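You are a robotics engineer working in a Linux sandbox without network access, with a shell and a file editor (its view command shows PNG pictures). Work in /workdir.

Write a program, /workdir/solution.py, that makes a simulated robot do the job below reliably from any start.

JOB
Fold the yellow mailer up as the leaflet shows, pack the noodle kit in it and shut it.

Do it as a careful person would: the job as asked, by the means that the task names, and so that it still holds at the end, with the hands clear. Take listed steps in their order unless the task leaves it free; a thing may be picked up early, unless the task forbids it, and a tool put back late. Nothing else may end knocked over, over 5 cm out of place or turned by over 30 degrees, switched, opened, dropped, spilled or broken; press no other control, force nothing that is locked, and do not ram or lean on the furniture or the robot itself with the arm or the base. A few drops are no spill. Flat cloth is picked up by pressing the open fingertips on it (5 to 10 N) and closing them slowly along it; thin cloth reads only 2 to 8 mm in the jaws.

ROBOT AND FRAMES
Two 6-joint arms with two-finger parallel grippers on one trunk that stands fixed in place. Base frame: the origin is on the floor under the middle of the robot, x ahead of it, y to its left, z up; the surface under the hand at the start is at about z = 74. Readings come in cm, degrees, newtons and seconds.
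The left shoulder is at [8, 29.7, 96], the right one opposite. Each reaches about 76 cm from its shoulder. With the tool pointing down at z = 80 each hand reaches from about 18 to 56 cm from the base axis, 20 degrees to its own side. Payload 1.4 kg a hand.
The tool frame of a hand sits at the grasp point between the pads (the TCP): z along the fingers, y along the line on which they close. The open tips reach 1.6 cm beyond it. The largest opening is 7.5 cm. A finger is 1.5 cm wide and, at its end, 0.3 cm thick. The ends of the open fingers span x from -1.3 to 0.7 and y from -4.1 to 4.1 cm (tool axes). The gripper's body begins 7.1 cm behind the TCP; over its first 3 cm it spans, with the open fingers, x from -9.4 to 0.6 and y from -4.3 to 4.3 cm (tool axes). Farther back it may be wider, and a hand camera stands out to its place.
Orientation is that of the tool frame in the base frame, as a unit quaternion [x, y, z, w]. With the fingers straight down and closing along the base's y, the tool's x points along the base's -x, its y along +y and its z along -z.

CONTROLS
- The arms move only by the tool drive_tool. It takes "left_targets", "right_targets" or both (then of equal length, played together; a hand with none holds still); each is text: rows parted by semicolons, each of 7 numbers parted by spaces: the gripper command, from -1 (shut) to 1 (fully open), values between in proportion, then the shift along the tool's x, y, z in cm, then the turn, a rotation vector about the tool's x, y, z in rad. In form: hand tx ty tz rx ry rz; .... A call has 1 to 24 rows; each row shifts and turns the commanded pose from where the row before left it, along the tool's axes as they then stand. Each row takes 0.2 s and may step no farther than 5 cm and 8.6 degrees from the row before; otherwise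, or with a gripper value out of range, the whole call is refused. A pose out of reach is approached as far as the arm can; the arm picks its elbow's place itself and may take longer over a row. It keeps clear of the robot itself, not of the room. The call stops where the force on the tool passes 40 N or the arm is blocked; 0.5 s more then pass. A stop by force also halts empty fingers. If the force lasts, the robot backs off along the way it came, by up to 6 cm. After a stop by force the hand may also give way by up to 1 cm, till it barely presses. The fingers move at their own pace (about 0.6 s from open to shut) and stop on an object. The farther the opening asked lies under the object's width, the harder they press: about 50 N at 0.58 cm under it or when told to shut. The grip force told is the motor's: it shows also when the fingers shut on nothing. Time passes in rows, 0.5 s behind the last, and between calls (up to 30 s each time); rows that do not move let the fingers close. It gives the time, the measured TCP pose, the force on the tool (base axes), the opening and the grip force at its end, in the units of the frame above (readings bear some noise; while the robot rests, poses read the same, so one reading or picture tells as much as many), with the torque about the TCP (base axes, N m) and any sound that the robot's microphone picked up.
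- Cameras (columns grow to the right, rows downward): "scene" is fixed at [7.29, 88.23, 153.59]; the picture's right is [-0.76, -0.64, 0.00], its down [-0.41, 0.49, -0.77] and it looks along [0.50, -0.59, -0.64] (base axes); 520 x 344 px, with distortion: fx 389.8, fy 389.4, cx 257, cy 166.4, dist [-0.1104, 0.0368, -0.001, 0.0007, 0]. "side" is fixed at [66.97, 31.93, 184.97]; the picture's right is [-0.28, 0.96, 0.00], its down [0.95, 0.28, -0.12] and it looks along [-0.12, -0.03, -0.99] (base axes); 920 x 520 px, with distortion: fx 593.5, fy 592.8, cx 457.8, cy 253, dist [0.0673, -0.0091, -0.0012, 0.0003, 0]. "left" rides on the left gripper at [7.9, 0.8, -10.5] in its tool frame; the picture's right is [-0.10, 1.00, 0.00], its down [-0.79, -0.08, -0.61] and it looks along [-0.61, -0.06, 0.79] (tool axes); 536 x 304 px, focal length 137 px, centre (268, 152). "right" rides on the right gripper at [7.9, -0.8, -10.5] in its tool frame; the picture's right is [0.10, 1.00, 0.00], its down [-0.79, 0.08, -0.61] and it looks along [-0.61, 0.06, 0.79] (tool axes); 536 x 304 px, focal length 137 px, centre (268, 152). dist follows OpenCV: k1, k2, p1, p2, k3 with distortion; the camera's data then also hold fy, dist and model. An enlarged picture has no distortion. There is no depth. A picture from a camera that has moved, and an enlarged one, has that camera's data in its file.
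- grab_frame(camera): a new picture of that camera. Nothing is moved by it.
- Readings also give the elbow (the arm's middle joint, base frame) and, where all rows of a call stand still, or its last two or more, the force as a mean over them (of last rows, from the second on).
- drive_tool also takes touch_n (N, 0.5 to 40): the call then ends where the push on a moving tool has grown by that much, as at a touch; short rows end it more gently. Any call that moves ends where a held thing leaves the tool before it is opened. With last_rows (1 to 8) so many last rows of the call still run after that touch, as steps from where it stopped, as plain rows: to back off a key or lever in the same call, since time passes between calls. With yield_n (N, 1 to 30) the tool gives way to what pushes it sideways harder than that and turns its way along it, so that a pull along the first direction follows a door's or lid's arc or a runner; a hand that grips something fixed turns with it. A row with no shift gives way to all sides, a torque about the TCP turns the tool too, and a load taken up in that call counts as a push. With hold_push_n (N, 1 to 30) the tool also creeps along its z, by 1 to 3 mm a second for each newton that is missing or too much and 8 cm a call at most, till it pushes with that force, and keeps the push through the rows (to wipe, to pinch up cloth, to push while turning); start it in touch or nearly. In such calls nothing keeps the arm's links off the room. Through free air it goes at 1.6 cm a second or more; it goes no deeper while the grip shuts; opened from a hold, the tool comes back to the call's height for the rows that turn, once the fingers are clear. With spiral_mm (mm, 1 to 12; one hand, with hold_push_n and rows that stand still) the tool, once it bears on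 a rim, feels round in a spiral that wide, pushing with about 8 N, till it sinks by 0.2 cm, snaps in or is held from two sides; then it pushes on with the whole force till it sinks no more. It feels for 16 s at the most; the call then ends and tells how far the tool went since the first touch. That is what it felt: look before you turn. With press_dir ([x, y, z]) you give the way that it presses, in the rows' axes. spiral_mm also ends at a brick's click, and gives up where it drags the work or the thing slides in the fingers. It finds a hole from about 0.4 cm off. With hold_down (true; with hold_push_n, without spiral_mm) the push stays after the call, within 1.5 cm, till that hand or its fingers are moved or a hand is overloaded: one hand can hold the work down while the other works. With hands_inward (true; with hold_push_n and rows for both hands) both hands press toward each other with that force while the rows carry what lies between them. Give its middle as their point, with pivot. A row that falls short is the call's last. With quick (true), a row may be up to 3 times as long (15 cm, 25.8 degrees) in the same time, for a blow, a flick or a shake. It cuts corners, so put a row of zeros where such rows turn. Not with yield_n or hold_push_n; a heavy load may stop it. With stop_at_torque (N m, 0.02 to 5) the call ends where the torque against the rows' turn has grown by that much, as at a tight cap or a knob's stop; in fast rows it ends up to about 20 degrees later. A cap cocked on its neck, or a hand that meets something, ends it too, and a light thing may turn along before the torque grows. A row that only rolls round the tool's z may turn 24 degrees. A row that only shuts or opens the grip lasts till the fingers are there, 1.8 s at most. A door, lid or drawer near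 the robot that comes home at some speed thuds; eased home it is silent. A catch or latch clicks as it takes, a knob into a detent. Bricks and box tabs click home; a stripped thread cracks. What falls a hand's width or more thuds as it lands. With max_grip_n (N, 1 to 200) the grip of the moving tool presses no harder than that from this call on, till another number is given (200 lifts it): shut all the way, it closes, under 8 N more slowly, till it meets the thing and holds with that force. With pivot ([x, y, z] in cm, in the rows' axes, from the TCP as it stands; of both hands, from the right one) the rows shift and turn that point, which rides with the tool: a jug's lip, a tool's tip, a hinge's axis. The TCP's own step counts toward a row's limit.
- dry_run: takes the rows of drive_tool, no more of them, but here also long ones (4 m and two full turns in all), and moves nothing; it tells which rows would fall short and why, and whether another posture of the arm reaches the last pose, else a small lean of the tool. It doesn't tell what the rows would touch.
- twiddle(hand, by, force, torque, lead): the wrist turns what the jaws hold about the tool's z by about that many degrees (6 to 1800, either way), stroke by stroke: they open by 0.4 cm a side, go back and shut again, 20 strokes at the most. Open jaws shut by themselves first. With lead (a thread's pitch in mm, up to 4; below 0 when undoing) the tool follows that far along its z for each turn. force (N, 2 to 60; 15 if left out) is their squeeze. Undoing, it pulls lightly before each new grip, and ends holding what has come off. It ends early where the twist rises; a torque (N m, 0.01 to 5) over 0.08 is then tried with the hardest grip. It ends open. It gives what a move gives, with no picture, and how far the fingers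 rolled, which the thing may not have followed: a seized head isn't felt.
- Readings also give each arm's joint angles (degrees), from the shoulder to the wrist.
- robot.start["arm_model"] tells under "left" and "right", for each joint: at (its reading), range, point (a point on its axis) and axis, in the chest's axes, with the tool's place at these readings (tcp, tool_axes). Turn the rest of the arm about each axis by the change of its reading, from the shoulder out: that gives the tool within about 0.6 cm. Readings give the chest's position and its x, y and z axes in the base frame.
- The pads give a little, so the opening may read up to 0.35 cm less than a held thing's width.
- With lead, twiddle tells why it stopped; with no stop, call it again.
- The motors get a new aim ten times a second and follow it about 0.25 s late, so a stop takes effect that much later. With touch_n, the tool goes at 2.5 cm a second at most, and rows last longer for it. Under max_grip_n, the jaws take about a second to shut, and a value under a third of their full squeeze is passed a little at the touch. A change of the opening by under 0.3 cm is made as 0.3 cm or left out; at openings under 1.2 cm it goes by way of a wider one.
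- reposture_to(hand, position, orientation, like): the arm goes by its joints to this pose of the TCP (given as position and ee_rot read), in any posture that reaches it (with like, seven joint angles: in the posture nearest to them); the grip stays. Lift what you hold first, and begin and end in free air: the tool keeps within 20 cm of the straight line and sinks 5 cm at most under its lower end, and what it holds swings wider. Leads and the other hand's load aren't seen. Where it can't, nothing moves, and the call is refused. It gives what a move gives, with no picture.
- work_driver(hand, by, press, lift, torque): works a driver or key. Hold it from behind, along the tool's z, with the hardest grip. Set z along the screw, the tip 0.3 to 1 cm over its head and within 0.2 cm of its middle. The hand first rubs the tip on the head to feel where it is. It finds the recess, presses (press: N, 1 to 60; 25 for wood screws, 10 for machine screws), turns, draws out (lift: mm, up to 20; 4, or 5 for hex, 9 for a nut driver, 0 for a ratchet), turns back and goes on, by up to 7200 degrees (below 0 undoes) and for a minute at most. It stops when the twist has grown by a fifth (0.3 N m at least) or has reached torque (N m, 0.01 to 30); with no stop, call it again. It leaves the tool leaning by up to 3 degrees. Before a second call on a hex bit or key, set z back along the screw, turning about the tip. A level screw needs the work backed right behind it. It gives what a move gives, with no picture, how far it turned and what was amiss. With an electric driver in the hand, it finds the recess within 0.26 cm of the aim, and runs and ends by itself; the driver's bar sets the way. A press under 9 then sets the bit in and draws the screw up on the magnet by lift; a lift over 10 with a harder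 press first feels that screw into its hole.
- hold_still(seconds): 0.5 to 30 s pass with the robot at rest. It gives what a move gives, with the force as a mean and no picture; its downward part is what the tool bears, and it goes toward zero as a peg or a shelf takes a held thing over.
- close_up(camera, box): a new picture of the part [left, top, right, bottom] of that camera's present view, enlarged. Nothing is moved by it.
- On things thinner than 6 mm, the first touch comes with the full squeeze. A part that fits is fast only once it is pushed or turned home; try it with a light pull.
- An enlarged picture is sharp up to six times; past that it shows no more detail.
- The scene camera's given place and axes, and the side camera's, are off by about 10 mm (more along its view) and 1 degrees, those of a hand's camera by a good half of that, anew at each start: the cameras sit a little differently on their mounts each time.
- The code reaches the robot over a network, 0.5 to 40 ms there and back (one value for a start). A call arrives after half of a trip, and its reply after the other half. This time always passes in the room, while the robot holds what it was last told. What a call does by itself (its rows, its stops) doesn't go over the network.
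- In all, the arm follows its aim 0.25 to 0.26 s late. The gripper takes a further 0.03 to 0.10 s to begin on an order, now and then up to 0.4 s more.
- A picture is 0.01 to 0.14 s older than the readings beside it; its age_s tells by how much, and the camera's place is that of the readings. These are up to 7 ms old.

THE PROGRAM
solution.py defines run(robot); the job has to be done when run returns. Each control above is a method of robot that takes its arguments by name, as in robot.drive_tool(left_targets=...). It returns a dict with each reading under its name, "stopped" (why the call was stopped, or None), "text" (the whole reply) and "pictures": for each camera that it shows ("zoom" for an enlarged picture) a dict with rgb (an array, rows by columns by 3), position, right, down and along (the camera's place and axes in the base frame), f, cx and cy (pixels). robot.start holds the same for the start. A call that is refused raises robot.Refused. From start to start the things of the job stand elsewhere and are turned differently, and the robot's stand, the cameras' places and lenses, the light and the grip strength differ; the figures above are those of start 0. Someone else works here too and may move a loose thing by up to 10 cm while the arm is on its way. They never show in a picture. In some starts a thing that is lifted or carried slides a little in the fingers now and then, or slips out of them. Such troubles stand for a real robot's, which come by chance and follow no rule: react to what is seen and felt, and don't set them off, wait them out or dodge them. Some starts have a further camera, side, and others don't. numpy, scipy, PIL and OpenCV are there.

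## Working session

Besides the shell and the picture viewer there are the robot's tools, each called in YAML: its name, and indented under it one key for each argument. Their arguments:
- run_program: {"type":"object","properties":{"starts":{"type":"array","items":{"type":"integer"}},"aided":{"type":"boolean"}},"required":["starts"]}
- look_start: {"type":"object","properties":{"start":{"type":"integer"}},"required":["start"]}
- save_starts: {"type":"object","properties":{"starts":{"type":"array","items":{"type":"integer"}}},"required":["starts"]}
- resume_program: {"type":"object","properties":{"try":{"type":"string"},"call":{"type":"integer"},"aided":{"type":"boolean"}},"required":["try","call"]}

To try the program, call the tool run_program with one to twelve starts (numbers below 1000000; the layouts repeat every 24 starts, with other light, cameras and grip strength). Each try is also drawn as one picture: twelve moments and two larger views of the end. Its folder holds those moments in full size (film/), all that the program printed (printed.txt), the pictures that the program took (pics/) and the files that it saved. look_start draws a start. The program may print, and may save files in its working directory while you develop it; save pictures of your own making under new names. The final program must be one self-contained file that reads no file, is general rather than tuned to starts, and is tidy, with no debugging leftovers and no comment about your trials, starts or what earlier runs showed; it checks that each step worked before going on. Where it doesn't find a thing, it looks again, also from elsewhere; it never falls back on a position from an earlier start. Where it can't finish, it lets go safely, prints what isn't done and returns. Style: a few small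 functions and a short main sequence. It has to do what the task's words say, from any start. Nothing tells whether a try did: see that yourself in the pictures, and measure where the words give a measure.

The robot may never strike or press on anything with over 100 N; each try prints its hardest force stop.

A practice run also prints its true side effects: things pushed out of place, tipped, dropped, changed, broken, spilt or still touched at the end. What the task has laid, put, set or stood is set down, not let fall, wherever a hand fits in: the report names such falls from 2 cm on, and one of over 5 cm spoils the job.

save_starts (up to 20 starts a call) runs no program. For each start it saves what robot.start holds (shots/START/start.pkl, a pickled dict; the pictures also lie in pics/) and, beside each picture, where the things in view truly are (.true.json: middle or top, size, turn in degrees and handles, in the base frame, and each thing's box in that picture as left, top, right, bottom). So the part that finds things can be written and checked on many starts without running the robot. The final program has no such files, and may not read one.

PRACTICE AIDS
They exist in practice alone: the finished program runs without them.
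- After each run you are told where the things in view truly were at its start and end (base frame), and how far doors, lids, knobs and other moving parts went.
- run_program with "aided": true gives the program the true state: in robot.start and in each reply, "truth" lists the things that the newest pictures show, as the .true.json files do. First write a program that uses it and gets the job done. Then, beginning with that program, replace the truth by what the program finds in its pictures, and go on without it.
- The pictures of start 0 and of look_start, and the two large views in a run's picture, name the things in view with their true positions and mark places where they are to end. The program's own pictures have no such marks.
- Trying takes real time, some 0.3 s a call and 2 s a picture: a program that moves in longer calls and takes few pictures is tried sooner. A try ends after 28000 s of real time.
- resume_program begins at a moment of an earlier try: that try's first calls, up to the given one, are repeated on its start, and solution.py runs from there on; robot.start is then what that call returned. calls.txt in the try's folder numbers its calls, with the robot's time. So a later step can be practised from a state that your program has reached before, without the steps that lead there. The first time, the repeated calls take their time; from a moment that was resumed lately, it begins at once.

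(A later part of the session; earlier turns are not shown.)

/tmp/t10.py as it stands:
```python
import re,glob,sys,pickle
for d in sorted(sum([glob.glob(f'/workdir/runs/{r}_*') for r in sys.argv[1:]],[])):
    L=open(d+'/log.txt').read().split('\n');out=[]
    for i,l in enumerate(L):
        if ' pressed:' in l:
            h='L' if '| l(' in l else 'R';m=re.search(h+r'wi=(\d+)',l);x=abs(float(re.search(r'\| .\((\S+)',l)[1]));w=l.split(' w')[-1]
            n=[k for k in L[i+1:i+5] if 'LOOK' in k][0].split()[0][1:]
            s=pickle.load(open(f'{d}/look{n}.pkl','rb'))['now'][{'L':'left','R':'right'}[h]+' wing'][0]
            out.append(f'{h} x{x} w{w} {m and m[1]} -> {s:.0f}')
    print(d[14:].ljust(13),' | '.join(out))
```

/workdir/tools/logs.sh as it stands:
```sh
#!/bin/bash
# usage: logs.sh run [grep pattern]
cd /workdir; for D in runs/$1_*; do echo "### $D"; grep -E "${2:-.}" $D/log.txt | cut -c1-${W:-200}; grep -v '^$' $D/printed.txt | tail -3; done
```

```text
truly, parts that move: yellow mailer front wall turns from 90 (shut) to 0 (open) degrees: 0 at the start, 0 to 140.9 on the way, 89.4 at the end; yellow mailer left front ear turns from 90 (shut) to 0 (open) degrees: 0 at the start, -6.1 to 151.4 on the way, 89.6 at the end; yellow mailer left outer wall turns from 90 (shut) to 0 (open) degrees: 0 at the start, 0 to 90.4 on the way, 89.6 at the end; yellow mailer left wall top turns from 90 (shut) to 0 (open) degrees: 0 at the start, 0 to 103.5 on the way, 87.6 at the end; yellow mailer left inner wall turns from 90 (shut) to 0 (open) degrees: 0 at the start, -0.1 to 106.6 on the way, 91.7 at the end; yellow mailer back wall turns from 90 (shut) to 0 (open) degrees: 0 at the start, 0 to 148.3 on the way, 91.2 at the end; yellow mailer left back ear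 turns from 90 (shut) to 0 (open) degrees: 0 at the start, -25.3 to 154.6 on the way, 89.6 at the end; yellow mailer right front ear turns from 90 (shut) to 0 (open) degrees: -0 at the start, -6.1 to 153.2 on the way, 89.6 at the end
The noodle kit is packed and the mailer is shut.

start 0: the program ran to its end; ended at 1419 s after 792 calls; force stops 0; side effects: none; picture: runs/150_start0/film.png
truly, at the start (base frame, cm): yellow mailer middle [39.9, 20.8, 74.1], turned -85.0 degrees; noodle kit middle [71.5, -6.4, 75.9], turned 150.0 degrees; yellow mailer inside top [40.2, 20.8, 74.2], turned -85.0 degrees; yellow mailer front wall middle [30.2, 20.0, 74.1], turned to 0.0 degrees (shut 90.0, open 0.0); yellow mailer left front ear middle [29.2, 33.3, 74.1], turned to -0.0 degrees (shut 90.0, open 0.0); yellow mailer right front ear middle [31.4, 6.7, 74.1], turned to -0.0 degrees (shut 90.0, open 0.0); yellow mailer left outer wall middle [38.7, 34.4, 74.1], turned to 0.0 degrees (shut 90.0, open 0.0); yellow mailer right inner wall middle [41.5, 0.5, 74.1], turned to 0.0 degrees (shut 90.0, open 0.0); yellow mailer left wall top middle [38.5, 37.7, 74.1], turned to 0.0 degrees (shut 90.0, open 0.0); yellow mailer right wall top middle [41.2, 3.8, 74.1], turned to 0.0 degrees (shut 90.0, open 0.0); yellow mailer right outer wall middle [41.0, 7.1, 74.1], turned to 0.0 degrees (shut 90.0, open 0.0); yellow mailer left inner wall middle [38.2, 41.0, 74.1], turned to 0.0 degrees (shut 90.0, open 0.0); yellow mailer back wall middle [49.5, 21.6, 74.1], turned to -0.0 degrees (shut 90.0, open 0.0); yellow mailer left back ear middle [48.3, 34.8, 74.1], turned to 0.0 degrees (shut 90.0, open 0.0); yellow mailer right back ear middle [50.5, 8.3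, 74.1], turned to 0.0 degrees (shut 90.0, open 0.0); yellow mailer lid middle [59.1, 22.4, 74.1], turned to 0.0 degrees (shut 90.0, open 0.0)
truly, at the end (base frame, cm): yellow mailer middle [43.6, 0.5, 74.1], turned -89.0 degrees; noodle kit middle [43.0, 0.4, 76.1], turned -88.0 degrees; yellow mailer left wall top middle [43.5, 10.9, 80.3], turned to 87.7 degrees (shut 90.0, open 0.0); yellow mailer right wall top middle [43.7, -9.9, 80.3], turned to 86.9 degrees (shut 90.0, open 0.0); yellow mailer left outer wall middle [43.5, 11.1, 77.2], turned to 89.6 degrees (shut 90.0, open 0.0); yellow mailer left lid wing middle [43.5, 10.2, 77.7], turned to 90.2 degrees (shut 90.0, open 0.0); yellow mailer right outer wall middle [43.8, -10.1, 77.2], turned to 89.6 degrees (shut 90.0, open 0.0); yellow mailer right lid wing middle [43.6, -9.2, 77.7], turned to 90.4 degrees (shut 90.0, open 0.0); yellow mailer right inner wall middle [43.7, -9.6, 77.3], turned to 92.4 degrees (shut 90.0, open 0.0); yellow mailer lid middle [43.7, 0.5, 80.1], turned to 91.4 degrees (shut 90.0, open 0.0); yellow mailer tuck flap middle [37.2, 0.4, 77.1], turned to 88.1 degrees (shut 90.0, open 0.0); yellow mailer front wall middle [37.0, 0.4, 77.2], turned to 89.4 degrees (shut 90.0, open 0.0)
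truly, parts that move: yellow mailer front wall turns from 90 (shut) to 0 (open) degrees: 0 at the start, 0 to 143.2 on the way, 89.4 at the end; yellow mailer left front ear turns from 90 (shut) to 0 (open) degrees: -0 at the start, -10.6 to 151.2 on the way, 89.6 at the end; yellow mailer right front ear turns from 90 (shut) to 0 (open) degrees: -0 at the start, -10.6 to 168.9 on the way, 90 at the end; yellow mailer left outer wall turns from 90 (shut) to 0 (open) degrees: 0 at the start, 0 to 90.4 on the way, 89.6 at the end; yellow mailer right inner wall turns from 90 (shut) to 0 (open) degrees: 0 at the start, -0.1 to 113.6 on the way, 92.4 at the end; yellow mailer left wall top turns from 90 (shut) to 0 (open) degrees: 0 at the start, -0.5 to 103.4 on the way, 87.7 at the end; yellow mailer right wall top turns from 90 (shut) to 0 (open) degrees: 0 at the start, 0 to 102.9 on the way, 86.9 at the end; yellow mailer right outer wall turns from 90 (shut) to 0 (open) degrees: 0 at the start, 0 to 90.4 on the way, 89.6 at the end
The noodle kit is packed and the mailer is shut.

start 3: the program ran to its end; ended at 1183 s after 655 calls; force stops 0; side effects: none; picture: runs/150_start3/film.png
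truly, at the start (base frame, cm): yellow mailer middle [38.8, 31.9, 74.1], turned -113.0 degrees; noodle kit middle [38.3, 3.0, 75.9], turned -150.0 degrees; yellow mailer inside top [39.2, 31.8, 74.2], turned -113.0 degrees; yellow mailer front wall middle [29.9, 35.6, 74.1], turned to 0.0 degrees (shut 90.0, open 0.0); yellow mailer right front ear middle [24.8, 23.3, 74.1], turned to -0.0 degrees (shut 90.0, open 0.0); yellow mailer right outer wall middle [33.5, 19.3, 74.1], turned to 0.0 degrees (shut 90.0, open 0.0); yellow mailer right wall top middle [32.2, 16.2, 74.1], turned to 0.0 degrees (shut 90.0, open 0.0); yellow mailer left front ear middle [35.1, 47.9, 74.1], turned to -0.0 degrees (shut 90.0, open 0.0); yellow mailer right inner wall middle [30.9, 13.2, 74.1], turned to 0.0 degrees (shut 90.0, open 0.0); yellow mailer back wall middle [47.7, 28.2, 74.1], turned to -0.0 degrees (shut 90.0, open 0.0); yellow mailer left outer wall middle [44.1, 44.5, 74.1], turned to 0.0 degrees (shut 90.0, open 0.0); yellow mailer right back ear middle [42.4, 15.9, 74.1], turned to 0.0 degrees (shut 90.0, open 0.0); yellow mailer left wall top middle [45.4, 47.6, 74.1], turned to 0.0 degrees (shut 90.0, open 0.0); yellow mailer left back ear middle [52.7, 40.5, 74.1], turned to 0.0 degrees (shut 90.0, open 0.0); yellow mailer left inner wall middle [46.6, 50.6, 74.1], turned to 0.0 degrees (shut 90.0, open 0.0); yellow mailer lid middle [56.6, 24.5, 74.1], turned to 0.0 degrees (shut 90.0, open 0.0)
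truly, at the end (base frame, cm): yellow mailer middle [43.6, 0.0, 74.1], turned -92.0 degrees; noodle kit middle [43.0, -0.2, 76.1], turned -91.0 degrees; yellow mailer inside top [44.0, 0.0, 74.2], turned -92.0 degrees; yellow mailer left wall top middle [44.0, 10.4, 80.3], turned to 87.0 degrees (shut 90.0, open 0.0); yellow mailer right wall top middle [43.3, -10.3, 80.3], turned to 87.8 degrees (shut 90.0, open 0.0); yellow mailer left outer wall middle [44.0, 10.6, 77.2], turned to 89.6 degrees (shut 90.0, open 0.0); yellow mailer left lid wing middle [43.9, 9.7, 77.7], turned to 90.9 degrees (shut 90.0, open 0.0); yellow mailer right outer wall middle [43.3, -10.6, 77.2], turned to 89.6 degrees (shut 90.0, open 0.0); yellow mailer right lid wing middle [43.2, -9.7, 77.7], turned to 91.1 degrees (shut 90.0, open 0.0); yellow mailer lid middle [43.7, 0.0, 80.1], turned to 91.5 degrees (shut 90.0, open 0.0); yellow mailer back wall middle [50.2, -0.2, 77.2], turned to 90.4 degrees (shut 90.0, open 0.0); yellow mailer tuck flap middle [37.3, 0.2, 77.1], turned to 88.1 degrees (shut 90.0, open 0.0); yellow mailer front wall middle [37.0, 0.2, 77.2], turned to 89.4 degrees (shut 90.0, open 0.0)
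truly, parts that move: yellow mailer front wall turns from 90 (shut) to 0 (open) degrees: 0 at the start, 0 to 143.7 on the way, 89.4 at the end; yellow mailer right front ear turns from 90 (shut) to 0 (open) degrees: -0 at the start, -11.6 to 155.1 on the way, 89.6 at the end; yellow mailer right outer wall turns from 90 (shut) to 0 (open) degrees: 0 at the start, 0 to 90.4 on the way, 89.6 at the end; yellow mailer right wall top turns from 90 (shut) to 0 (open) degrees: 0 at the start, 0 to 103.5 on the way, 87.8 at the end; yellow mailer left front ear turns from 90 (shut) to 0 (open) degrees: -0 at the start, -11.6 to 151.4 on the way, 89.6 at the end; yellow mailer right inner wall turns from 90 (shut) to 0 (open) degrees: 0 at the start, -0.1 to 106.2 on the way, 91.6 at the end; yellow mailer back wall turns from 90 (shut) to 0 (open) degrees: -0 at the start, -0 to 148.1 on the way, 90.4 at the end; yellow mailer left outer wall turns from 90 (shut) to 0 (open) degrees: 0 at the start, 0 to 90.4 on the way, 89.6 at the end
The noodle kit is packed and the mailer is shut.

start 5: the program ran to its end; ended at 1166 s after 638 calls; force stops 0; side effects: none; picture: runs/150_start5/film.png
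truly, at the start (base frame, cm): yellow mailer middle [47.0, 17.9, 74.1], turned -79.0 degrees; noodle kit middle [55.2, -10.6, 76.0], turned 151.0 degrees; yellow mailer inside top [47.4, 18.0, 74.2], turned -79.0 degrees; yellow mailer left front ear middle [35.0, 29.1, 74.1], turned to -0.0 degrees (shut 90.0, open 0.0); yellow mailer front wall middle [37.5, 16.0, 74.1], turned to 0.0 degrees (shut 90.0, open 0.0); yellow mailer left outer wall middle [44.3, 31.4, 74.1], turned to 0.0 degrees (shut 90.0, open 0.0); yellow mailer left wall top middle [43.6, 34.6, 74.1], turned to 0.0 degrees (shut 90.0, open 0.0); yellow mailer left inner wall middle [43.0, 37.9, 74.1], turned to 0.0 degrees (shut 90.0, open 0.0); yellow mailer right front ear middle [40.3, 3.0, 74.1], turned to -0.0 degrees (shut 90.0, open 0.0); yellow mailer left back ear middle [53.7, 32.9, 74.1], turned to 0.0 degrees (shut 90.0, open 0.0); yellow mailer back wall middle [56.5, 19.9, 74.1], turned to -0.0 degrees (shut 90.0, open 0.0); yellow mailer right outer wall middle [49.7, 4.5, 74.1], turned to 0.0 degrees (shut 90.0, open 0.0); yellow mailer right wall top middle [50.4, 1.3, 74.1], turned to -0.0 degrees (shut 90.0, open 0.0); yellow mailer right back ear middle [59.0, 6.8, 74.1], turned to 0.0 degrees (shut 90.0, open 0.0); yellow mailer right inner wall middle [51.0, -2.0, 74.1], turned to -0.0 degrees (shut 90.0, open 0.0); yellow mailer left lid wing middle [63.7, 33.7, 74.1], turned to 0.0 degrees (shut 90.0, open 0.0)
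truly, at the end (base frame, cm): yellow mailer middle [43.0, 0.6, 74.1], turned -89.0 degrees; noodle kit middle [42.4, 0.3, 76.1], turned -87.0 degrees; yellow mailer left wall top middle [42.8, 10.9, 80.3], turned to 87.7 degrees (shut 90.0, open 0.0); yellow mailer right wall top middle [43.2, -9.8, 80.3], turned to 87.3 degrees (shut 90.0, open 0.0); yellow mailer left outer wall middle [42.8, 11.2, 77.2], turned to 89.6 degrees (shut 90.0, open 0.0); yellow mailer left lid wing middle [42.8, 10.3, 77.7], turned to 90.7 degrees (shut 90.0, open 0.0); yellow mailer left inner wall middle [42.8, 10.6, 77.3], turned to 91.6 degrees (shut 90.0, open 0.0); yellow mailer right outer wall middle [43.2, -10.0, 77.2], turned to 89.6 degrees (shut 90.0, open 0.0); yellow mailer right lid wing middle [43.1, -9.2, 77.7], turned to 90.8 degrees (shut 90.0, open 0.0); yellow mailer lid middle [43.1, 0.6, 80.1], turned to 91.5 degrees (shut 90.0, open 0.0); yellow mailer back wall middle [49.6, 0.7, 77.2], turned to 90.3 degrees (shut 90.0, open 0.0); yellow mailer tuck flap middle [36.6, 0.4, 77.1], turned to 88.1 degrees (shut 90.0, open 0.0); yellow mailer front wall middle [36.4, 0.4, 77.2], turned to 89.4 degrees (shut 90.0, open 0.0)
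truly, parts that move: yellow mailer left front ear turns from 90 (shut) to 0 (open) degrees: -0 at the start, -9.3 to 152.2 on the way, 89.6 at the end; yellow mailer front wall turns from 90 (shut) to 0 (open) degrees: 0 at the start, 0 to 142.5 on the way, 89.4 at the end; yellow mailer left outer wall turns from 90 (shut) to 0 (open) degrees: 0 at the start, 0 to 90.4 on the way, 89.6 at the end; yellow mailer left wall top turns from 90 (shut) to 0 (open) degrees: 0 at the start, -0.1 to 103.7 on the way, 87.7 at the end; yellow mailer left inner wall turns from 90 (shut) to 0 (open) degrees: 0 at the start, 0 to 108.2 on the way, 91.6 at the end; yellow mailer right front ear turns from 90 (shut) to 0 (open) degrees: -0 at the start, -9.3 to 151.1 on the way, 89.6 at the end; yellow mailer left back ear turns from 90 (shut) to 0 (open) degrees: 0 at the start, -23.2 to 151.7 on the way, 89.6 at the end; yellow mailer back wall turns from 90 (shut) to 0 (open) degrees: -0 at the start, -0 to 147.6 on the way, 90.3 at the end
The noodle kit is packed and the mailer is shut.

start 9: the program ran to its end; ended at 1154 s after 642 calls; force stops 0; side effects: none; picture: runs/150_start9/film.png
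truly, at the start (base frame, cm): yellow mailer middle [35.9, 21.6, 74.1], turned -93.0 degrees; noodle kit middle [43.6, -23.1, 75.9], turned 57.0 degrees; yellow mailer inside top [36.3, 21.6, 74.2], turned -93.0 degrees; yellow mailer right inner wall middle [35.0, 1.3, 74.1], turned to 0.0 degrees (shut 90.0, open 0.0); yellow mailer left outer wall middle [36.5, 35.3, 74.1], turned to 0.0 degrees (shut 90.0, open 0.0); yellow mailer right wall top middle [35.2, 4.6, 74.1], turned to 0.0 degrees (shut 90.0, open 0.0); yellow mailer left wall top middle [36.7, 38.6, 74.1], turned to 0.0 degrees (shut 90.0, open 0.0); yellow mailer left front ear middle [27.0, 35.3, 74.1], turned to -0.0 degrees (shut 90.0, open 0.0); yellow mailer front wall middle [26.3, 22.0, 74.1], turned to 0.0 degrees (shut 90.0, open 0.0); yellow mailer left back ear middle [46.0, 34.5, 74.1], turned to 0.0 degrees (shut 90.0, open 0.0); yellow mailer back wall middle [45.6, 21.2, 74.1], turned to -0.0 degrees (shut 90.0, open 0.0); yellow mailer right outer wall middle [35.3, 7.9, 74.1], turned to 0.0 degrees (shut 90.0, open 0.0); yellow mailer left inner wall middle [36.8, 41.9, 74.1], turned to 0.0 degrees (shut 90.0, open 0.0); yellow mailer right front ear middle [25.8, 8.7, 74.1], turned to -0.0 degrees (shut 90.0, open 0.0); yellow mailer right back ear middle [44.9, 7.9, 74.1], turned to 0.0 degrees (shut 90.0, open 0.0); yellow mailer left lid wing middle [56.0, 32.8, 74.1], turned to 0.0 degrees (shut 90.0, open 0.0)
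truly, at the end (base frame, cm): yellow mailer middle [42.8, 0.6, 74.1], turned -87.0 degrees; noodle kit middle [42.2, 0.1, 76.1], turned 93.0 degrees; yellow mailer left wall top middle [42.2, 11.0, 80.3], turned to 87.0 degrees (shut 90.0, open 0.0); yellow mailer right wall top middle [43.4, -9.7, 80.3], turned to 88.3 degrees (shut 90.0, open 0.0); yellow mailer left outer wall middle [42.2, 11.2, 77.2], turned to 89.6 degrees (shut 90.0, open 0.0); yellow mailer left lid wing middle [42.2, 10.3, 77.7], turned to 91.1 degrees (shut 90.0, open 0.0); yellow mailer left inner wall middle [42.3, 10.7, 77.3], turned to 92.3 degrees (shut 90.0, open 0.0); yellow mailer right outer wall middle [43.4, -10.0, 77.2], turned to 89.6 degrees (shut 90.0, open 0.0); yellow mailer right lid wing middle [43.2, -9.1, 77.7], turned to 90.7 degrees (shut 90.0, open 0.0); yellow mailer right inner wall middle [43.3, -9.5, 77.3], turned to 91.0 degrees (shut 90.0, open 0.0); yellow mailer lid middle [42.9, 0.6, 80.1], turned to 91.4 degrees (shut 90.0, open 0.0); yellow mailer back wall middle [49.4, 1.0, 77.2], turned to 90.4 degrees (shut 90.0, open 0.0); yellow mailer tuck flap middle [36.4, 0.3, 77.1], turned to 88.1 degrees (shut 90.0, open 0.0); yellow mailer front wall middle [36.2, 0.3, 77.2], turned to 89.4 degrees (shut 90.0, open 0.0); leaflet middle [71.2, 52.9, 87.3], turned -79.0 degrees
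truly, parts that move: yellow mailer right inner wall turns from 90 (shut) to 0 (open) degrees: 0 at the start, 0 to 105.1 on the way, 91 at the end; yellow mailer left outer wall turns from 90 (shut) to 0 (open) degrees: 0 at the start, 0 to 90.4 on the way, 89.6 at the end; yellow mailer right wall top turns from 90 (shut) to 0 (open) degrees: 0 at the start, 0 to 103.3 on the way, 88.3 at the end; yellow mailer left wall top turns from 90 (shut) to 0 (open) degrees: 0 at the start, 0 to 103.8 on the way, 87 at the end; yellow mailer left front ear turns from 90 (shut) to 0 (open) degrees: -0 at the start, -11 to 151.1 on the way, 89.6 at the end; yellow mailer front wall turns from 90 (shut) to 0 (open) degrees: 0 at the start, 0 to 143.4 on the way, 89.4 at the end; yellow mailer left back ear turns from 90 (shut) to 0 (open) degrees: 0 at the start, -24.5 to 152.8 on the way, 89.6 at the end; yellow mailer back wall turns from 90 (shut) to 0 (open) degrees: -0 at the start, -0 to 148 on the way, 90.4 at the end
The noodle kit is packed and the mailer is shut.

start 11: the program ran to its end; ended at 1233 s after 686 calls; force stops 0; side effects: none; picture: runs/150_start11/film.png
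truly, at the start (base frame, cm): yellow mailer middle [44.4, 31.5, 74.1], turned -133.0 degrees; noodle kit middle [50.0, -8.9, 75.9], turned 174.0 degrees; yellow mailer inside top [44.7, 31.2, 74.2], turned -133.0 degrees; yellow mailer right front ear middle [28.4, 28.2, 74.1], turned to -0.0 degrees (shut 90.0, open 0.0); yellow mailer right outer wall middle [35.1, 21.4, 74.1], turned to 0.0 degrees (shut 90.0, open 0.0); yellow mailer right wall top middle [32.8, 19.0, 74.1], turned to 0.0 degrees (shut 90.0, open 0.0); yellow mailer front wall middle [37.3, 38.1, 74.1], turned to 0.0 degrees (shut 90.0, open 0.0); yellow mailer right inner wall middle [30.6, 16.6, 74.1], turned to 0.0 degrees (shut 90.0, open 0.0); yellow mailer right back ear middle [42.3, 15.2, 74.1], turned to 0.0 degrees (shut 90.0, open 0.0); yellow mailer back wall middle [51.5, 24.8, 74.1], turned to -0.0 degrees (shut 90.0, open 0.0); yellow mailer left front ear middle [46.5, 47.7, 74.1], turned to -0.0 degrees (shut 90.0, open 0.0); yellow mailer left outer wall middle [53.8, 41.5, 74.1], turned to 0.0 degrees (shut 90.0, open 0.0); yellow mailer right lid wing middle [50.4, 9.3, 74.1], turned to 0.0 degrees (shut 90.0, open 0.0); yellow mailer left wall top middle [56.0, 43.9, 74.1], turned to 0.0 degrees (shut 90.0, open 0.0); yellow mailer lid middle [58.5, 18.3, 74.1], turned to 0.0 degrees (shut 90.0, open 0.0); yellow mailer left back ear middle [60.5, 34.7, 74.1], turned to 0.0 degrees (shut 90.0, open 0.0)
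truly, at the end (base frame, cm): yellow mailer middle [43.3, 0.5, 74.1], turned -90.0 degrees; noodle kit middle [43.0, 1.2, 76.1], turned -90.0 degrees; yellow mailer inside top [43.7, 0.5, 74.2], turned -90.0 degrees; yellow mailer left wall top middle [43.2, 10.8, 80.3], turned to 87.7 degrees (shut 90.0, open 0.0); yellow mailer right wall top middle [43.4, -9.9, 80.3], turned to 88.7 degrees (shut 90.0, open 0.0); yellow mailer left outer wall middle [43.2, 11.1, 77.2], turned to 89.6 degrees (shut 90.0, open 0.0); yellow mailer left lid wing middle [43.2, 10.2, 77.7], turned to 90.4 degrees (shut 90.0, open 0.0); yellow mailer left inner wall middle [43.2, 10.6, 77.3], turned to 91.6 degrees (shut 90.0, open 0.0); yellow mailer right outer wall middle [43.4, -10.1, 77.2], turned to 89.6 degrees (shut 90.0, open 0.0); yellow mailer right lid wing middle [43.3, -9.2, 77.7], turned to 91.3 degrees (shut 90.0, open 0.0); yellow mailer right inner wall middle [43.4, -9.6, 77.3], turned to 90.6 degrees (shut 90.0, open 0.0); yellow mailer lid middle [43.4, 0.5, 80.1], turned to 91.5 degrees (shut 90.0, open 0.0); yellow mailer tuck flap middle [36.9, 0.4, 77.1], turned to 88.1 degrees (shut 90.0, open 0.0); yellow mailer front wall middle [36.7, 0.4, 77.2], turned to 89.4 degrees (shut 90.0, open 0.0)
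truly, parts that move: yellow mailer right front ear turns from 90 (shut) to 0 (open) degrees: -0 at the start, -8.7 to 153.2 on the way, 89.6 at the end; yellow mailer right outer wall turns from 90 (shut) to 0 (open) degrees: 0 at the start, 0 to 90.4 on the way, 89.6 at the end; yellow mailer right wall top turns from 90 (shut) to 0 (open) degrees: 0 at the start, -0.1 to 103.6 on the way, 88.7 at the end; yellow mailer front wall turns from 90 (shut) to 0 (open) degrees: 0 at the start, 0 to 142.2 on the way, 89.4 at the end; yellow mailer right inner wall turns from 90 (shut) to 0 (open) degrees: 0 at the start, -0.1 to 99.6 on the way, 90.6 at the end; yellow mailer right back ear turns from 90 (shut) to 0 (open) degrees: 0 at the start, -25.5 to 151.8 on the way, 89.6 at the end; yellow mailer back wall turns from 90 (shut) to 0 (open) degrees: -0 at the start, -0 to 148.4 on the way, 91 at the end; yellow mailer left front ear turns from 90 (shut) to 0 (open) degrees: -0 at the start, -8.7 to 150.1 on the way, 89.6 at the end
The noodle kit is packed and the mailer is shut.

start 13: the program ran to its end; ended at 1121 s after 618 calls; force stops 0; side effects: none; picture: runs/150_start13/film.png
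truly, at the start (base frame, cm): yellow mailer middle [43.5, 24.5, 74.1], turned 21.0 degrees; noodle kit middle [43.0, -21.6, 75.9], turned -56.0 degrees; yellow mailer inside top [43.4, 24.9, 74.2], turned 21.0 degrees; yellow mailer left back ear middle [27.7, 28.8, 74.1], turned to 0.0 degrees (shut 90.0, open 0.0); yellow mailer left outer wall middle [30.7, 19.7, 74.1], turned to -0.0 degrees (shut 90.0, open 0.0); yellow mailer left wall top middle [27.6, 18.5, 74.1], turned to -0.0 degrees (shut 90.0, open 0.0); yellow mailer left lid wing middle [25.3, 38.5, 74.1], turned to 0.0 degrees (shut 90.0, open 0.0); yellow mailer left inner wall middle [24.5, 17.4, 74.1], turned to -0.0 degrees (shut 90.0, open 0.0); yellow mailer back wall middle [40.1, 33.6, 74.1], turned to -0.0 degrees (shut 90.0, open 0.0); yellow mailer left front ear middle [34.4, 10.9, 74.1], turned to -0.0 degrees (shut 90.0, open 0.0); yellow mailer lid middle [36.7, 42.6, 74.1], turned to 0.0 degrees (shut 90.0, open 0.0); yellow mailer front wall middle [46.9, 15.5, 74.1], turned to 0.0 degrees (shut 90.0, open 0.0); yellow mailer tuck flap middle [33.4, 51.3, 74.1], turned to -0.0 degrees (shut 90.0, open 0.0); yellow mailer right back ear middle [52.6, 38.1, 74.1], turned to 0.0 degrees (shut 90.0, open 0.0); yellow mailer right lid wing middle [48.0, 47.1, 74.1], turned to 0.0 degrees (shut 90.0, open 0.0); yellow mailer right outer wall middle [56.3, 29.3, 74.1], turned to 0.0 degrees (shut 90.0, open 0.0)
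truly, at the end (base frame, cm): yellow mailer middle [42.1, 0.0, 74.1], turned -92.0 degrees; noodle kit middle [41.3, -0.3, 76.1], turned 90.0 degrees; yellow mailer left wall top middle [42.4, 10.4, 80.3], turned to 87.0 degrees (shut 90.0, open 0.0); yellow mailer right wall top middle [41.8, -10.4, 80.3], turned to 87.0 degrees (shut 90.0, open 0.0); yellow mailer left outer wall middle [42.4, 10.6, 77.2], turned to 89.6 degrees (shut 90.0, open 0.0); yellow mailer left lid wing middle [42.3, 9.8, 77.7], turned to 89.4 degrees (shut 90.0, open 0.0); yellow mailer left inner wall middle [42.4, 10.1, 77.3], turned to 92.4 degrees (shut 90.0, open 0.0); yellow mailer right outer wall middle [41.8, -10.6, 77.2], turned to 89.6 degrees (shut 90.0, open 0.0); yellow mailer right lid wing middle [41.8, -9.7, 77.7], turned to 91.4 degrees (shut 90.0, open 0.0); yellow mailer right inner wall middle [41.8, -10.1, 77.3], turned to 92.3 degrees (shut 90.0, open 0.0); yellow mailer lid middle [42.2, 0.0, 80.1], turned to 91.5 degrees (shut 90.0, open 0.0); yellow mailer tuck flap middle [35.7, 0.2, 77.1], turned to 88.1 degrees (shut 90.0, open 0.0); yellow mailer front wall middle [35.5, 0.2, 77.2], turned to 89.4 degrees (shut 90.0, open 0.0); leaflet middle [78.4, 47.2, 87.3], turned -84.0 degrees
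truly, parts that move: yellow mailer left back ear turns from 90 (shut) to 0 (open) degrees: 0 at the start, -19.8 to 151.2 on the way, 89.6 at the end; yellow mailer left outer wall turns from 90 (shut) to 0 (open) degrees: -0 at the start, -0 to 90.4 on the way, 89.6 at the end; yellow mailer left wall top turns from 90 (shut) to 0 (open) degrees: -0 at the start, -0 to 103.1 on the way, 87 at the end; yellow mailer left lid wing turns from 90 (shut) to 0 (open) degrees: 0 at the start, -16.6 to 152.4 on the way, 89.4 at the end; yellow mailer left inner wall turns from 90 (shut) to 0 (open) degrees: -0 at the start, -0 to 113.2 on the way, 92.4 at the end; yellow mailer back wall turns from 90 (shut) to 0 (open) degrees: -0 at the start, -0 to 146.4 on the way, 90 at the end; yellow mailer left front ear turns from 90 (shut) to 0 (open) degrees: -0 at the start, -14 to 151 on the way, 89.6 at the end; yellow mailer lid turns from 90 (shut) to 0 (open) degrees: 0 at the start, -9.2 to 91.5 on the way, 91.5 at the end
The noodle kit is packed and the mailer is shut.

start 15: the program ran to its end; ended at 1269 s after 703 calls; force stops 0; side effects: none; picture: runs/150_start15/film.png
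truly, at the start (base frame, cm): yellow mailer middle [38.1, 33.1, 74.1], turned -91.0 degrees; noodle kit middle [50.4, 0.4, 75.9], turned 103.0 degrees; yellow mailer inside top [38.5, 33.1, 74.2], turned -91.0 degrees; yellow mailer front wall middle [28.4, 33.2, 74.1], turned to 0.0 degrees (shut 90.0, open 0.0); yellow mailer left outer wall middle [38.2, 46.8, 74.1], turned to 0.0 degrees (shut 90.0, open 0.0); yellow mailer left front ear middle [28.6, 46.5, 74.1], turned to -0.0 degrees (shut 90.0, open 0.0); yellow mailer left wall top middle [38.2, 50.1, 74.1], turned to 0.0 degrees (shut 90.0, open 0.0); yellow mailer back wall middle [47.8, 33.0, 74.1], turned to -0.0 degrees (shut 90.0, open 0.0); yellow mailer left back ear middle [47.7, 46.3, 74.1], turned to 0.0 degrees (shut 90.0, open 0.0); yellow mailer left inner wall middle [38.3, 53.4, 74.1], turned to 0.0 degrees (shut 90.0, open 0.0); yellow mailer right front ear middle [28.4, 19.9, 74.1], turned to -0.0 degrees (shut 90.0, open 0.0); yellow mailer right outer wall middle [37.9, 19.4, 74.1], turned to 0.0 degrees (shut 90.0, open 0.0); yellow mailer right wall top middle [37.9, 16.0, 74.1], turned to 0.0 degrees (shut 90.0, open 0.0); yellow mailer right back ear middle [47.5, 19.7, 74.1], turned to 0.0 degrees (shut 90.0, open 0.0); yellow mailer lid middle [57.4, 32.9, 74.1], turned to 0.0 degrees (shut 90.0, open 0.0); yellow mailer left lid wing middle [57.7, 45.0, 74.1], turned to 0.0 degrees (shut 90.0, open 0.0)
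truly, at the end (base frame, cm): yellow mailer middle [43.0, 0.4, 74.1], turned -90.0 degrees; noodle kit middle [42.4, 0.0, 76.1], turned 93.0 degrees; yellow mailer inside top [43.4, 0.4, 74.2], turned -90.0 degrees; yellow mailer left wall top middle [42.9, 10.8, 80.3], turned to 87.3 degrees (shut 90.0, open 0.0); yellow mailer right wall top middle [43.1, -10.0, 80.3], turned to 87.0 degrees (shut 90.0, open 0.0); yellow mailer left outer wall middle [42.9, 11.0, 77.2], turned to 89.6 degrees (shut 90.0, open 0.0); yellow mailer left lid wing middle [42.8, 10.1, 77.7], turned to 90.3 degrees (shut 90.0, open 0.0); yellow mailer left inner wall middle [42.9, 10.5, 77.3], turned to 92.1 degrees (shut 90.0, open 0.0); yellow mailer right outer wall middle [43.1, -10.2, 77.2], turned to 89.6 degrees (shut 90.0, open 0.0); yellow mailer right lid wing middle [43.0, -9.4, 77.7], turned to 90.2 degrees (shut 90.0, open 0.0); yellow mailer right inner wall middle [43.1, -9.7, 77.3], turned to 92.3 degrees (shut 90.0, open 0.0); yellow mailer lid middle [43.1, 0.4, 80.1], turned to 91.5 degrees (shut 90.0, open 0.0); yellow mailer tuck flap middle [36.6, 0.3, 77.1], turned to 88.1 degrees (shut 90.0, open 0.0); yellow mailer front wall middle [36.4, 0.3, 77.2], turned to 89.4 degrees (shut 90.0, open 0.0)
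truly, parts that move: yellow mailer front wall turns from 90 (shut) to 0 (open) degrees: 0 at the start, 0 to 142.9 on the way, 89.4 at the end; yellow mailer left outer wall turns from 90 (shut) to 0 (open) degrees: 0 at the start, 0 to 90.4 on the way, 89.6 at the end; yellow mailer left front ear turns from 90 (shut) to 0 (open) degrees: -0 at the start, -10.1 to 151.9 on the way, 89.6 at the end; yellow mailer left wall top turns from 90 (shut) to 0 (open) degrees: 0 at the start, 0 to 103.5 on the way, 87.3 at the end; yellow mailer back wall turns from 90 (shut) to 0 (open) degrees: -0 at the start, -0 to 146 on the way, 91.1 at the end; yellow mailer left back ear turns from 90 (shut) to 0 (open) degrees: 0 at the start, -18.6 to 148.1 on the way, 89.6 at the end; yellow mailer left inner wall turns from 90 (shut) to 0 (open) degrees: 0 at the start, 0 to 109.7 on the way, 92.1 at the end; yellow mailer right front ear turns from 90 (shut) to 0 (open) degrees: -0 at the start, -10.1 to 162.6 on the way, 89.9 at the end
The noodle kit is packed and the mailer is shut.

start 17: the program ran to its end; ended at 1136 s after 624 calls; force stops 0; side effects: none; picture: runs/150_start17/film.png
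truly, at the start (base frame, cm): yellow mailer middle [37.7, 4.2, 74.1], turned -75.0 degrees; noodle kit middle [39.2, -22.9, 76.0], turned 86.0 degrees; yellow mailer inside top [38.1, 4.3, 74.2], turned -75.0 degrees; yellow mailer right front ear middle [32.0, -11.2, 74.1], turned to 0.0 degrees (shut 90.0, open 0.0); yellow mailer right inner wall middle [43.1, -15.4, 74.1], turned to -0.0 degrees (shut 90.0, open 0.0); yellow mailer right wall top middle [42.2, -12.2, 74.1], turned to -0.0 degrees (shut 90.0, open 0.0); yellow mailer left outer wall middle [34.1, 17.4, 74.1], turned to 0.0 degrees (shut 90.0, open 0.0); yellow mailer front wall middle [28.4, 1.6, 74.1], turned to 0.0 degrees (shut 90.0, open 0.0); yellow mailer left front ear middle [25.0, 14.5, 74.1], turned to 0.0 degrees (shut 90.0, open 0.0); yellow mailer right outer wall middle [41.3, -9.0, 74.1], turned to 0.0 degrees (shut 90.0, open 0.0); yellow mailer left wall top middle [33.2, 20.6, 74.1], turned to -0.0 degrees (shut 90.0, open 0.0); yellow mailer left inner wall middle [32.4, 23.8, 74.1], turned to -0.0 degrees (shut 90.0, open 0.0); yellow mailer back wall middle [47.1, 6.7, 74.1], turned to -0.0 degrees (shut 90.0, open 0.0); yellow mailer left back ear middle [43.4, 19.5, 74.1], turned to 0.0 degrees (shut 90.0, open 0.0); yellow mailer right back ear middle [50.4, -6.1, 74.1], turned to 0.0 degrees (shut 90.0, open 0.0); yellow mailer lid middle [56.3, 9.3, 74.1], turned to 0.0 degrees (shut 90.0, open 0.0)
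truly, at the end (base frame, cm): yellow mailer middle [43.4, 0.3, 74.1], turned -90.0 degrees; noodle kit middle [42.7, 0.3, 76.1], turned 91.0 degrees; yellow mailer inside top [43.8, 0.3, 74.2], turned -90.0 degrees; yellow mailer left wall top middle [43.4, 10.7, 80.3], turned to 88.2 degrees (shut 90.0, open 0.0); yellow mailer right wall top middle [43.4, -10.0, 80.3], turned to 87.3 degrees (shut 90.0, open 0.0); yellow mailer left outer wall middle [43.4, 10.9, 77.2], turned to 89.6 degrees (shut 90.0, open 0.0); yellow mailer left lid wing middle [43.3, 10.0, 77.7], turned to 91.5 degrees (shut 90.0, open 0.0); yellow mailer right outer wall middle [43.4, -10.3, 77.2], turned to 89.6 degrees (shut 90.0, open 0.0); yellow mailer right lid wing middle [43.3, -9.4, 77.7], turned to 91.4 degrees (shut 90.0, open 0.0); yellow mailer right inner wall middle [43.4, -9.7, 77.3], turned to 92.1 degrees (shut 90.0, open 0.0); yellow mailer lid middle [43.5, 0.3, 80.1], turned to 91.4 degrees (shut 90.0, open 0.0); yellow mailer tuck flap middle [37.0, 0.3, 77.1], turned to 88.2 degrees (shut 90.0, open 0.0); yellow mailer front wall middle [36.8, 0.3, 77.2], turned to 89.4 degrees (shut 90.0, open 0.0); leaflet middle [76.2, 49.6, 87.3], turned -93.0 degrees
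truly, parts that move: yellow mailer right front ear turns from 90 (shut) to 0 (open) degrees: 0 at the start, -14.2 to 151.9 on the way, 89.6 at the end; yellow mailer right inner wall turns from 90 (shut) to 0 (open) degrees: -0 at the start, -0.1 to 105.7 on the way, 92.1 at the end; yellow mailer right wall top turns from 90 (shut) to 0 (open) degrees: -0 at the start, -0.1 to 103.6 on the way, 87.3 at the end; yellow mailer left outer wall turns from 90 (shut) to 0 (open) degrees: 0 at the start, 0 to 90.4 on the way, 89.6 at the end; yellow mailer front wall turns from 90 (shut) to 0 (open) degrees: 0 at the start, 0 to 145 on the way, 89.4 at the end; yellow mailer left front ear turns from 90 (shut) to 0 (open) degrees: 0 at the start, -14.2 to 151.7 on the way, 89.6 at the end; yellow mailer right outer wall turns from 90 (shut) to 0 (open) degrees: 0 at the start, 0 to 90.4 on the way, 89.6 at the end; yellow mailer left wall top turns from 90 (shut) to 0 (open) degrees: -0 at the start, -0 to 103.7 on the way, 88.2 at the end
The noodle kit is packed and the mailer is shut.

start 19: the program ran to its end; ended at 1147 s after 635 calls; force stops 0; side effects: none; picture: runs/150_start19/film.png
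truly, at the start (base frame, cm): yellow mailer middle [42.7, 20.5, 74.1], turned -60.0 degrees; noodle kit middle [64.4, -8.4, 75.9], turned 161.0 degrees; yellow mailer inside top [43.0, 20.7, 74.2], turned -60.0 degrees; yellow mailer left front ear middle [27.8, 27.4, 74.1], turned to -0.0 degrees (shut 90.0, open 0.0); yellow mailer left outer wall middle [35.9, 32.5, 74.1], turned to 0.0 degrees (shut 90.0, open 0.0); yellow mailer front wall middle [34.3, 15.8, 74.1], turned to 0.0 degrees (shut 90.0, open 0.0); yellow mailer left wall top middle [34.3, 35.4, 74.1], turned to 0.0 degrees (shut 90.0, open 0.0); yellow mailer left inner wall middle [32.6, 38.2, 74.1], turned to 0.0 degrees (shut 90.0, open 0.0); yellow mailer left back ear middle [44.4, 36.8, 74.1], turned to 0.0 degrees (shut 90.0, open 0.0); yellow mailer back wall middle [51.1, 25.3, 74.1], turned to -0.0 degrees (shut 90.0, open 0.0); yellow mailer right front ear middle [40.9, 4.3, 74.1], turned to -0.0 degrees (shut 90.0, open 0.0); yellow mailer right outer wall middle [49.4, 8.6, 74.1], turned to 0.0 degrees (shut 90.0, open 0.0); yellow mailer left lid wing middle [53.7, 40.7, 74.1], turned to 0.0 degrees (shut 90.0, open 0.0); yellow mailer right wall top middle [51.1, 5.7, 74.1], turned to 0.0 degrees (shut 90.0, open 0.0); yellow mailer lid middle [59.5, 30.1, 74.1], turned to 0.0 degrees (shut 90.0, open 0.0); yellow mailer right back ear middle [57.5, 13.7, 74.1], turned to 0.0 degrees (shut 90.0, open 0.0)
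truly, at the end (base frame, cm): yellow mailer middle [42.3, 0.0, 74.1], turned -92.0 degrees; noodle kit middle [42.1, -0.2, 76.1], turned -91.0 degrees; yellow mailer inside top [42.7, 0.0, 74.2], turned -92.0 degrees; yellow mailer left wall top middle [42.6, 10.4, 80.3], turned to 87.2 degrees (shut 90.0, open 0.0); yellow mailer right wall top middle [41.9, -10.3, 80.3], turned to 87.1 degrees (shut 90.0, open 0.0); yellow mailer left outer wall middle [42.6, 10.6, 77.2], turned to 89.6 degrees (shut 90.0, open 0.0); yellow mailer left lid wing middle [42.5, 9.8, 77.7], turned to 90.3 degrees (shut 90.0, open 0.0); yellow mailer right outer wall middle [41.9, -10.6, 77.2], turned to 89.6 degrees (shut 90.0, open 0.0); yellow mailer left inner wall middle [42.6, 10.1, 77.3], turned to 92.1 degrees (shut 90.0, open 0.0); yellow mailer right lid wing middle [41.8, -9.7, 77.7], turned to 90.4 degrees (shut 90.0, open 0.0); yellow mailer lid middle [42.3, 0.0, 80.1], turned to 91.4 degrees (shut 90.0, open 0.0); yellow mailer back wall middle [48.8, -0.2, 77.2], turned to 90.4 degrees (shut 90.0, open 0.0); yellow mailer tuck flap middle [35.9, 0.2, 77.1], turned to 88.1 degrees (shut 90.0, open 0.0); yellow mailer front wall middle [35.6, 0.3, 77.2], turned to 89.4 degrees (shut 90.0, open 0.0)
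truly, parts that move: yellow mailer left front ear turns from 90 (shut) to 0 (open) degrees: -0 at the start, -1.6 to 152.5 on the way, 89.6 at the end; yellow mailer left outer wall turns from 90 (shut) to 0 (open) degrees: 0 at the start, 0 to 90.4 on the way, 89.6 at the end; yellow mailer front wall turns from 90 (shut) to 0 (open) degrees: 0 at the start, 0 to 138.1 on the way, 89.4 at the end; yellow mailer left wall top turns from 90 (shut) to 0 (open) degrees: 0 at the start, -0.2 to 103.8 on the way, 87.2 at the end; yellow mailer left inner wall turns from 90 (shut) to 0 (open) degrees: 0 at the start, -0.4 to 108.9 on the way, 92.1 at the end; yellow mailer left back ear turns from 90 (shut) to 0 (open) degrees: 0 at the start, -27.7 to 152.6 on the way, 89.6 at the end; yellow mailer back wall turns from 90 (shut) to 0 (open) degrees: -0 at the start, -0 to 149.3 on the way, 90.4 at the end; yellow mailer right front ear turns from 90 (shut) to 0 (open) degrees: -0 at the start, -1.6 to 152.9 on the way, 89.6 at the end
The noodle kit is packed and the mailer is shut.
```

```bash
cd /workdir; python3 /tmp/t10.py 150; for d in runs/150_*; do echo -n "${d:5} "; grep -A1 -E " kit (in|centred):" $d/log.txt | grep "^kit" | sed 's/.*local \[ *//' | awk '{printf "%s,%s -> ", $1,$2}'; echo; done; W=170 tools/logs.sh 150 'trouble|TROUBLE|Traceback|CAUGHT|!#.*(leant|force|thud|blocked)' | grep -v "is packed"
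```

```text
150_start0    R x5.2 w2.66 152 -> 91 | L x5.3 w2.70 152 -> 90
150_start11   R x5.1 w2.52 154 -> 91 | L x5.4 w2.60 152 -> 90
150_start13   R x5.4 w2.51 154 -> 92 | L x5.2 w2.70 152 -> 90
150_start15   R x5.0 w2.70 152 -> 90 | L x5.7 w2.54 152 -> 90
150_start17   R x5.0 w2.55 154 -> 92 | L x5.2 w2.52 154 -> 92
150_start19   R x5.2 w2.67 153 -> 91 | L x5.2 w2.67 152 -> 90
150_start22   R x5.2 w2.55 154 -> 92 | L x5.4 w2.58 153 -> 91
150_start3    R x4.8 w2.58 154 -> 91 | L x5.6 w2.55 153 -> 91
150_start36   R x5.2 w2.60 152 -> 90 | L x5.3 w2.53 154 -> 91
150_start38   R x5.0 w2.70 152 -> 90 | L x5.5 w2.70 152 -> 90
150_start5    R x5.3 w2.66 153 -> 91 | L x5.2 w2.73 152 -> 91
150_start9    R x5.3 w2.60 153 -> 91 | L x5.4 w2.58 154 -> 91
150_start0 -0.67,-0.45 -> 0.16,-0.59 -> 
150_start11 -0.69,-0.31 -> 
150_start13 1.02,-0.46 -> 0.23,-0.59 -> 
150_start15 1.02,-0.46 -> 0.42,-0.38 -> 
150_start17 1.01,-0.36 -> -0.07,-0.6 -> 
150_start19 -0.79,-0.33 -> 0.21,-0.19 -> 
150_start22 0.42,-0.49 -> 
150_start3 0.11,-0.5 -> 
150_start36 1.51,-0.67 -> 0.31,-0.49 -> 
150_start38 -0.28,-0.61 -> 
150_start5 -0.77,-0.45 -> 0.17,-0.69 -> 
150_start9 1.1,-0.3 -> 0.4,-0.5 -> 
### runs/150_start0
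  trouble in the noodle kit is in the way there was nothing to touch under the hand
### runs/150_start11
### runs/150_start13
  !#74 stopped in row 2 (right hand): the force on the tool changed by as much as was asked; the commanded pose now lies on the row's line, as far along as the tool got
### runs/150_start15
### runs/150_start17
  !#498 stopped in row 3 (right hand): the force on the tool changed by as much as was asked; the commanded pose now lies on the row's line, as far along as the tool got
### runs/150_start19
  !#526 stopped in row 2 (right hand): the force on the tool changed by as much as was asked; the commanded pose now lies on the row's line, as far along as the tool got
### runs/150_start22
### runs/150_start3
### runs/150_start36
  !#525 stopped in row 2 (right hand): the force on the tool changed by as much as was asked; the commanded pose now lies on the row's line, as far along as the tool got
### runs/150_start38
### runs/150_start5
  !#514 stopped in row 3 (right hand): the force on the tool changed by as much as was asked; the commanded pose now lies on the row's line, as far along as the tool got
### runs/150_start9
  !#219  the right forearm leant on something, up to 5 N
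  !#548 stopped in row 20 (left hand): the arm was blocked (arm near the other arm); the commanded pose is now the measured one
  trouble in not folded: left wing, right wing a hand met something: stopped in row 20 (left hand): the arm was blocked (arm near the other arm); the commanded pose is no
```

```bash
cd /workdir && awk '/== pack/{p=1} /== wings/{p=0} p' runs/150_start9/log.txt | cut -c1-200; echo; awk '/== calibrated/{p=1} /== aside/{p=0} p' runs/150_start0/log.txt | cut -c1-200; echo; awk '/== calibrated/{p=1} /== aside/{p=0} p' runs/149_start48/log.txt | cut -c1-200; grep -c "near the other arm" runs/1[34]*/log.txt | grep -v ":0"
```

```text
== pack @544 t=974
#547 wings pinched: M(41.5 0.0 -91 0) Lwi=1 Rwi=-0  | l(-13.4 6.8 13.7) lag(-0.1 -0.2 -0.2) F(-1 0 2) w0.14 | r(13.1 6.8 13.6) lag(0.0 0.0 -0.1) F(-0 0 1) w0.14
  !#548 stopped in row 20 (left hand): the arm was blocked (arm near the other arm); the commanded pose is now the measured one
  trouble in not folded: left wing, right wing a hand met something: stopped in row 20 (left hand): the arm was blocked (arm near the other arm); the commanded pose is now the measured one
#554 LOOK 1.08 (41.3 0.4 -93) err(0.1 0.1 0.6) LFea=85/90? Lri=93/87 Lwi=49/48 Rwi=55/51

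== calibrated @58 t=116
#63 KIT [70.6 -6.3 75.9] -30 fit [  7.1  -1.    0.    0.  -30. ] score 536/887 err [-0.9  0.1  0. ] 0 tilt 0
#67 KIT [71.4 -6.3 75.9] 147 fit [-0.8 -1.1  0.   0.  -8.7] score 2258/2835 err [-0.1  0.1  0. ] -3 tilt 0
#81 drawn: M(39.9 20.8 -85 0)  | r(28.9 15.0 1.4) lag(-0.0 0.1 0.0) F(-2 2 -1)
#86 KIT [71.2 -6.3 75.9] 150 fit [ 0.1 -1.1  0.   0.   5.9] score 1544/1755 err [-0.1  0.1  0. ] 0 tilt 0
#91 KIT [71.  -6.2 75.9] 150 fit [-1.2 -1.3  0.   0.  -6.4] score 2439/2796 err [-0.3  0.2  0. ] 0 tilt 0
  trouble in the noodle kit is in the way there was nothing to touch under the hand
#109 KIT [71.1 -6.1 75.9] -30 fit [  1.1   4.7   0.    0.  -29.9] score 2649/3232 err [-0.2  0.2  0. ] 0 tilt 0
#114 KIT [71.5 -5.9 75.9] 152 fit [-0.3 -1.1  0.   0.  -4.4] score 2300/2560 err [0.2 0.4 0. ] 2 tilt 0
#118 KIT [70.6 -6.5 75.9] 148 fit [ -7.4  -0.2   0.    0.  -19.6] score 1025/1239 err [-0.7 -0.2  0. ] -2 tilt 0
#122 KIT [71.1 -6.2 75.9] 148 fit [-0.4 -1.2  0.   0.  -7.7] score 2307/2907 err [-0.2  0.1  0. ] -2 tilt 0
#136 drawn:  | r(28.3 16.6 3.6) lag(0.5 -1.8 -2.1) F(-0 1 3)
#141 KIT [67.8 -6.5 75.9] 157 fit [-0.  -0.8  0.   0.   1.4] score 1915/2132 err [0.  0.1 0. ] 0 tilt 0
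#145 KIT [68.  -6.  75.9] 161 fit [ 0.1 -1.3  0.   0.   4.7] score 2232/2989 err [0.2 0.6 0. ] 4 tilt 0
#157 drawn:  | r(28.8 12.6 3.6) lag(0.6 -1.7 -1.8) F(-1 3 3)
  !posture #159 right [ 18.8  57.7   0.   29.6  78.6  82.3 -41. ] [ 19.  57.  30.  78.  -8. -41.]
#162 KIT [59.8 -8.8 75.9] 165 fit [ 0.5 -1.4  0.   0.  -2.5] score 2676/3571 err [-0.2  0.1  0. ] -1 tilt 0
#166 kit gripped:  | r(31.2 17.2 1.4) lag(0.0 0.1 -0.1) F(-1 3 -0) w5.62
#173 KIT [ 66.2 -25.   75.9] 5 fit [-0.5  0.9  0.   0.  -6.6] score 3102/3913 err [-0.2 -0.   0. ] 0 tilt 0

== calibrated @58 t=117
#63 KIT [70.8 -6.4 75.9] -29 fit [  7.3  -1.1   0.    0.  -28.9] score 667/829 err [-0.7 -0.   0. ] 1 tilt 0
#67 KIT [71.9 -6.1 75.9] 150 fit [-0.9 -1.5  0.   0.  -6. ] score 2294/2503 err [0.4 0.3 0. ] 0 tilt 0
  trouble in the noodle kit is in the way there was nothing to touch under the hand
#85 KIT [60.4 -7.1 75.9] -34 fit [ -2.1   3.7   0.    0.  -33.8] score 2827/3037 err [ 0.3 -0.3  0. ] 1 tilt 0
#89 KIT [60.  -6.8 75.9] 146 fit [ 0.5 -0.7  0.   0.   1.5] score 3134/3437 err [-0.1 -0.   0. ] 1 tilt 0
#93 KIT [59.8 -7.1 75.9] 145 fit [-0.4 -1.5  0.   0.   0.9] score 1740/1977 err [-0.3 -0.3  0. ] 0 tilt 0
#97 KIT [60.1 -6.9 75.9] 145 fit [-0.1 -1.   0.   0.   1.3] score 3005/3215 err [-0.  -0.1  0. ] 0 tilt 0
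#109 drawn: M(39.9 20.8 -85 0)  | r(28.4 6.0 3.9) lag(0.5 -1.8 -1.6) F(-1 2 4)
#114 KIT [52.5 -9.6 75.9] 159 fit [-0.3 -0.5  0.   0.   3.3] score 3050/3333 err [-0.1 -0.2  0. ] 0 tilt 0
#118 kit gripped:  | r(31.5 10.2 1.5) lag(-0.1 -0.3 -0.2) F(-0 -0 2) w5.58
#125 KIT [ 66.4 -25.3  75.9] 4 fit [-0.6  0.5  0.   0.   4. ] score 3137/3501 err [ 0.3 -0.3  0. ] 0 tilt 0
runs/136_start4/log.txt:2
```

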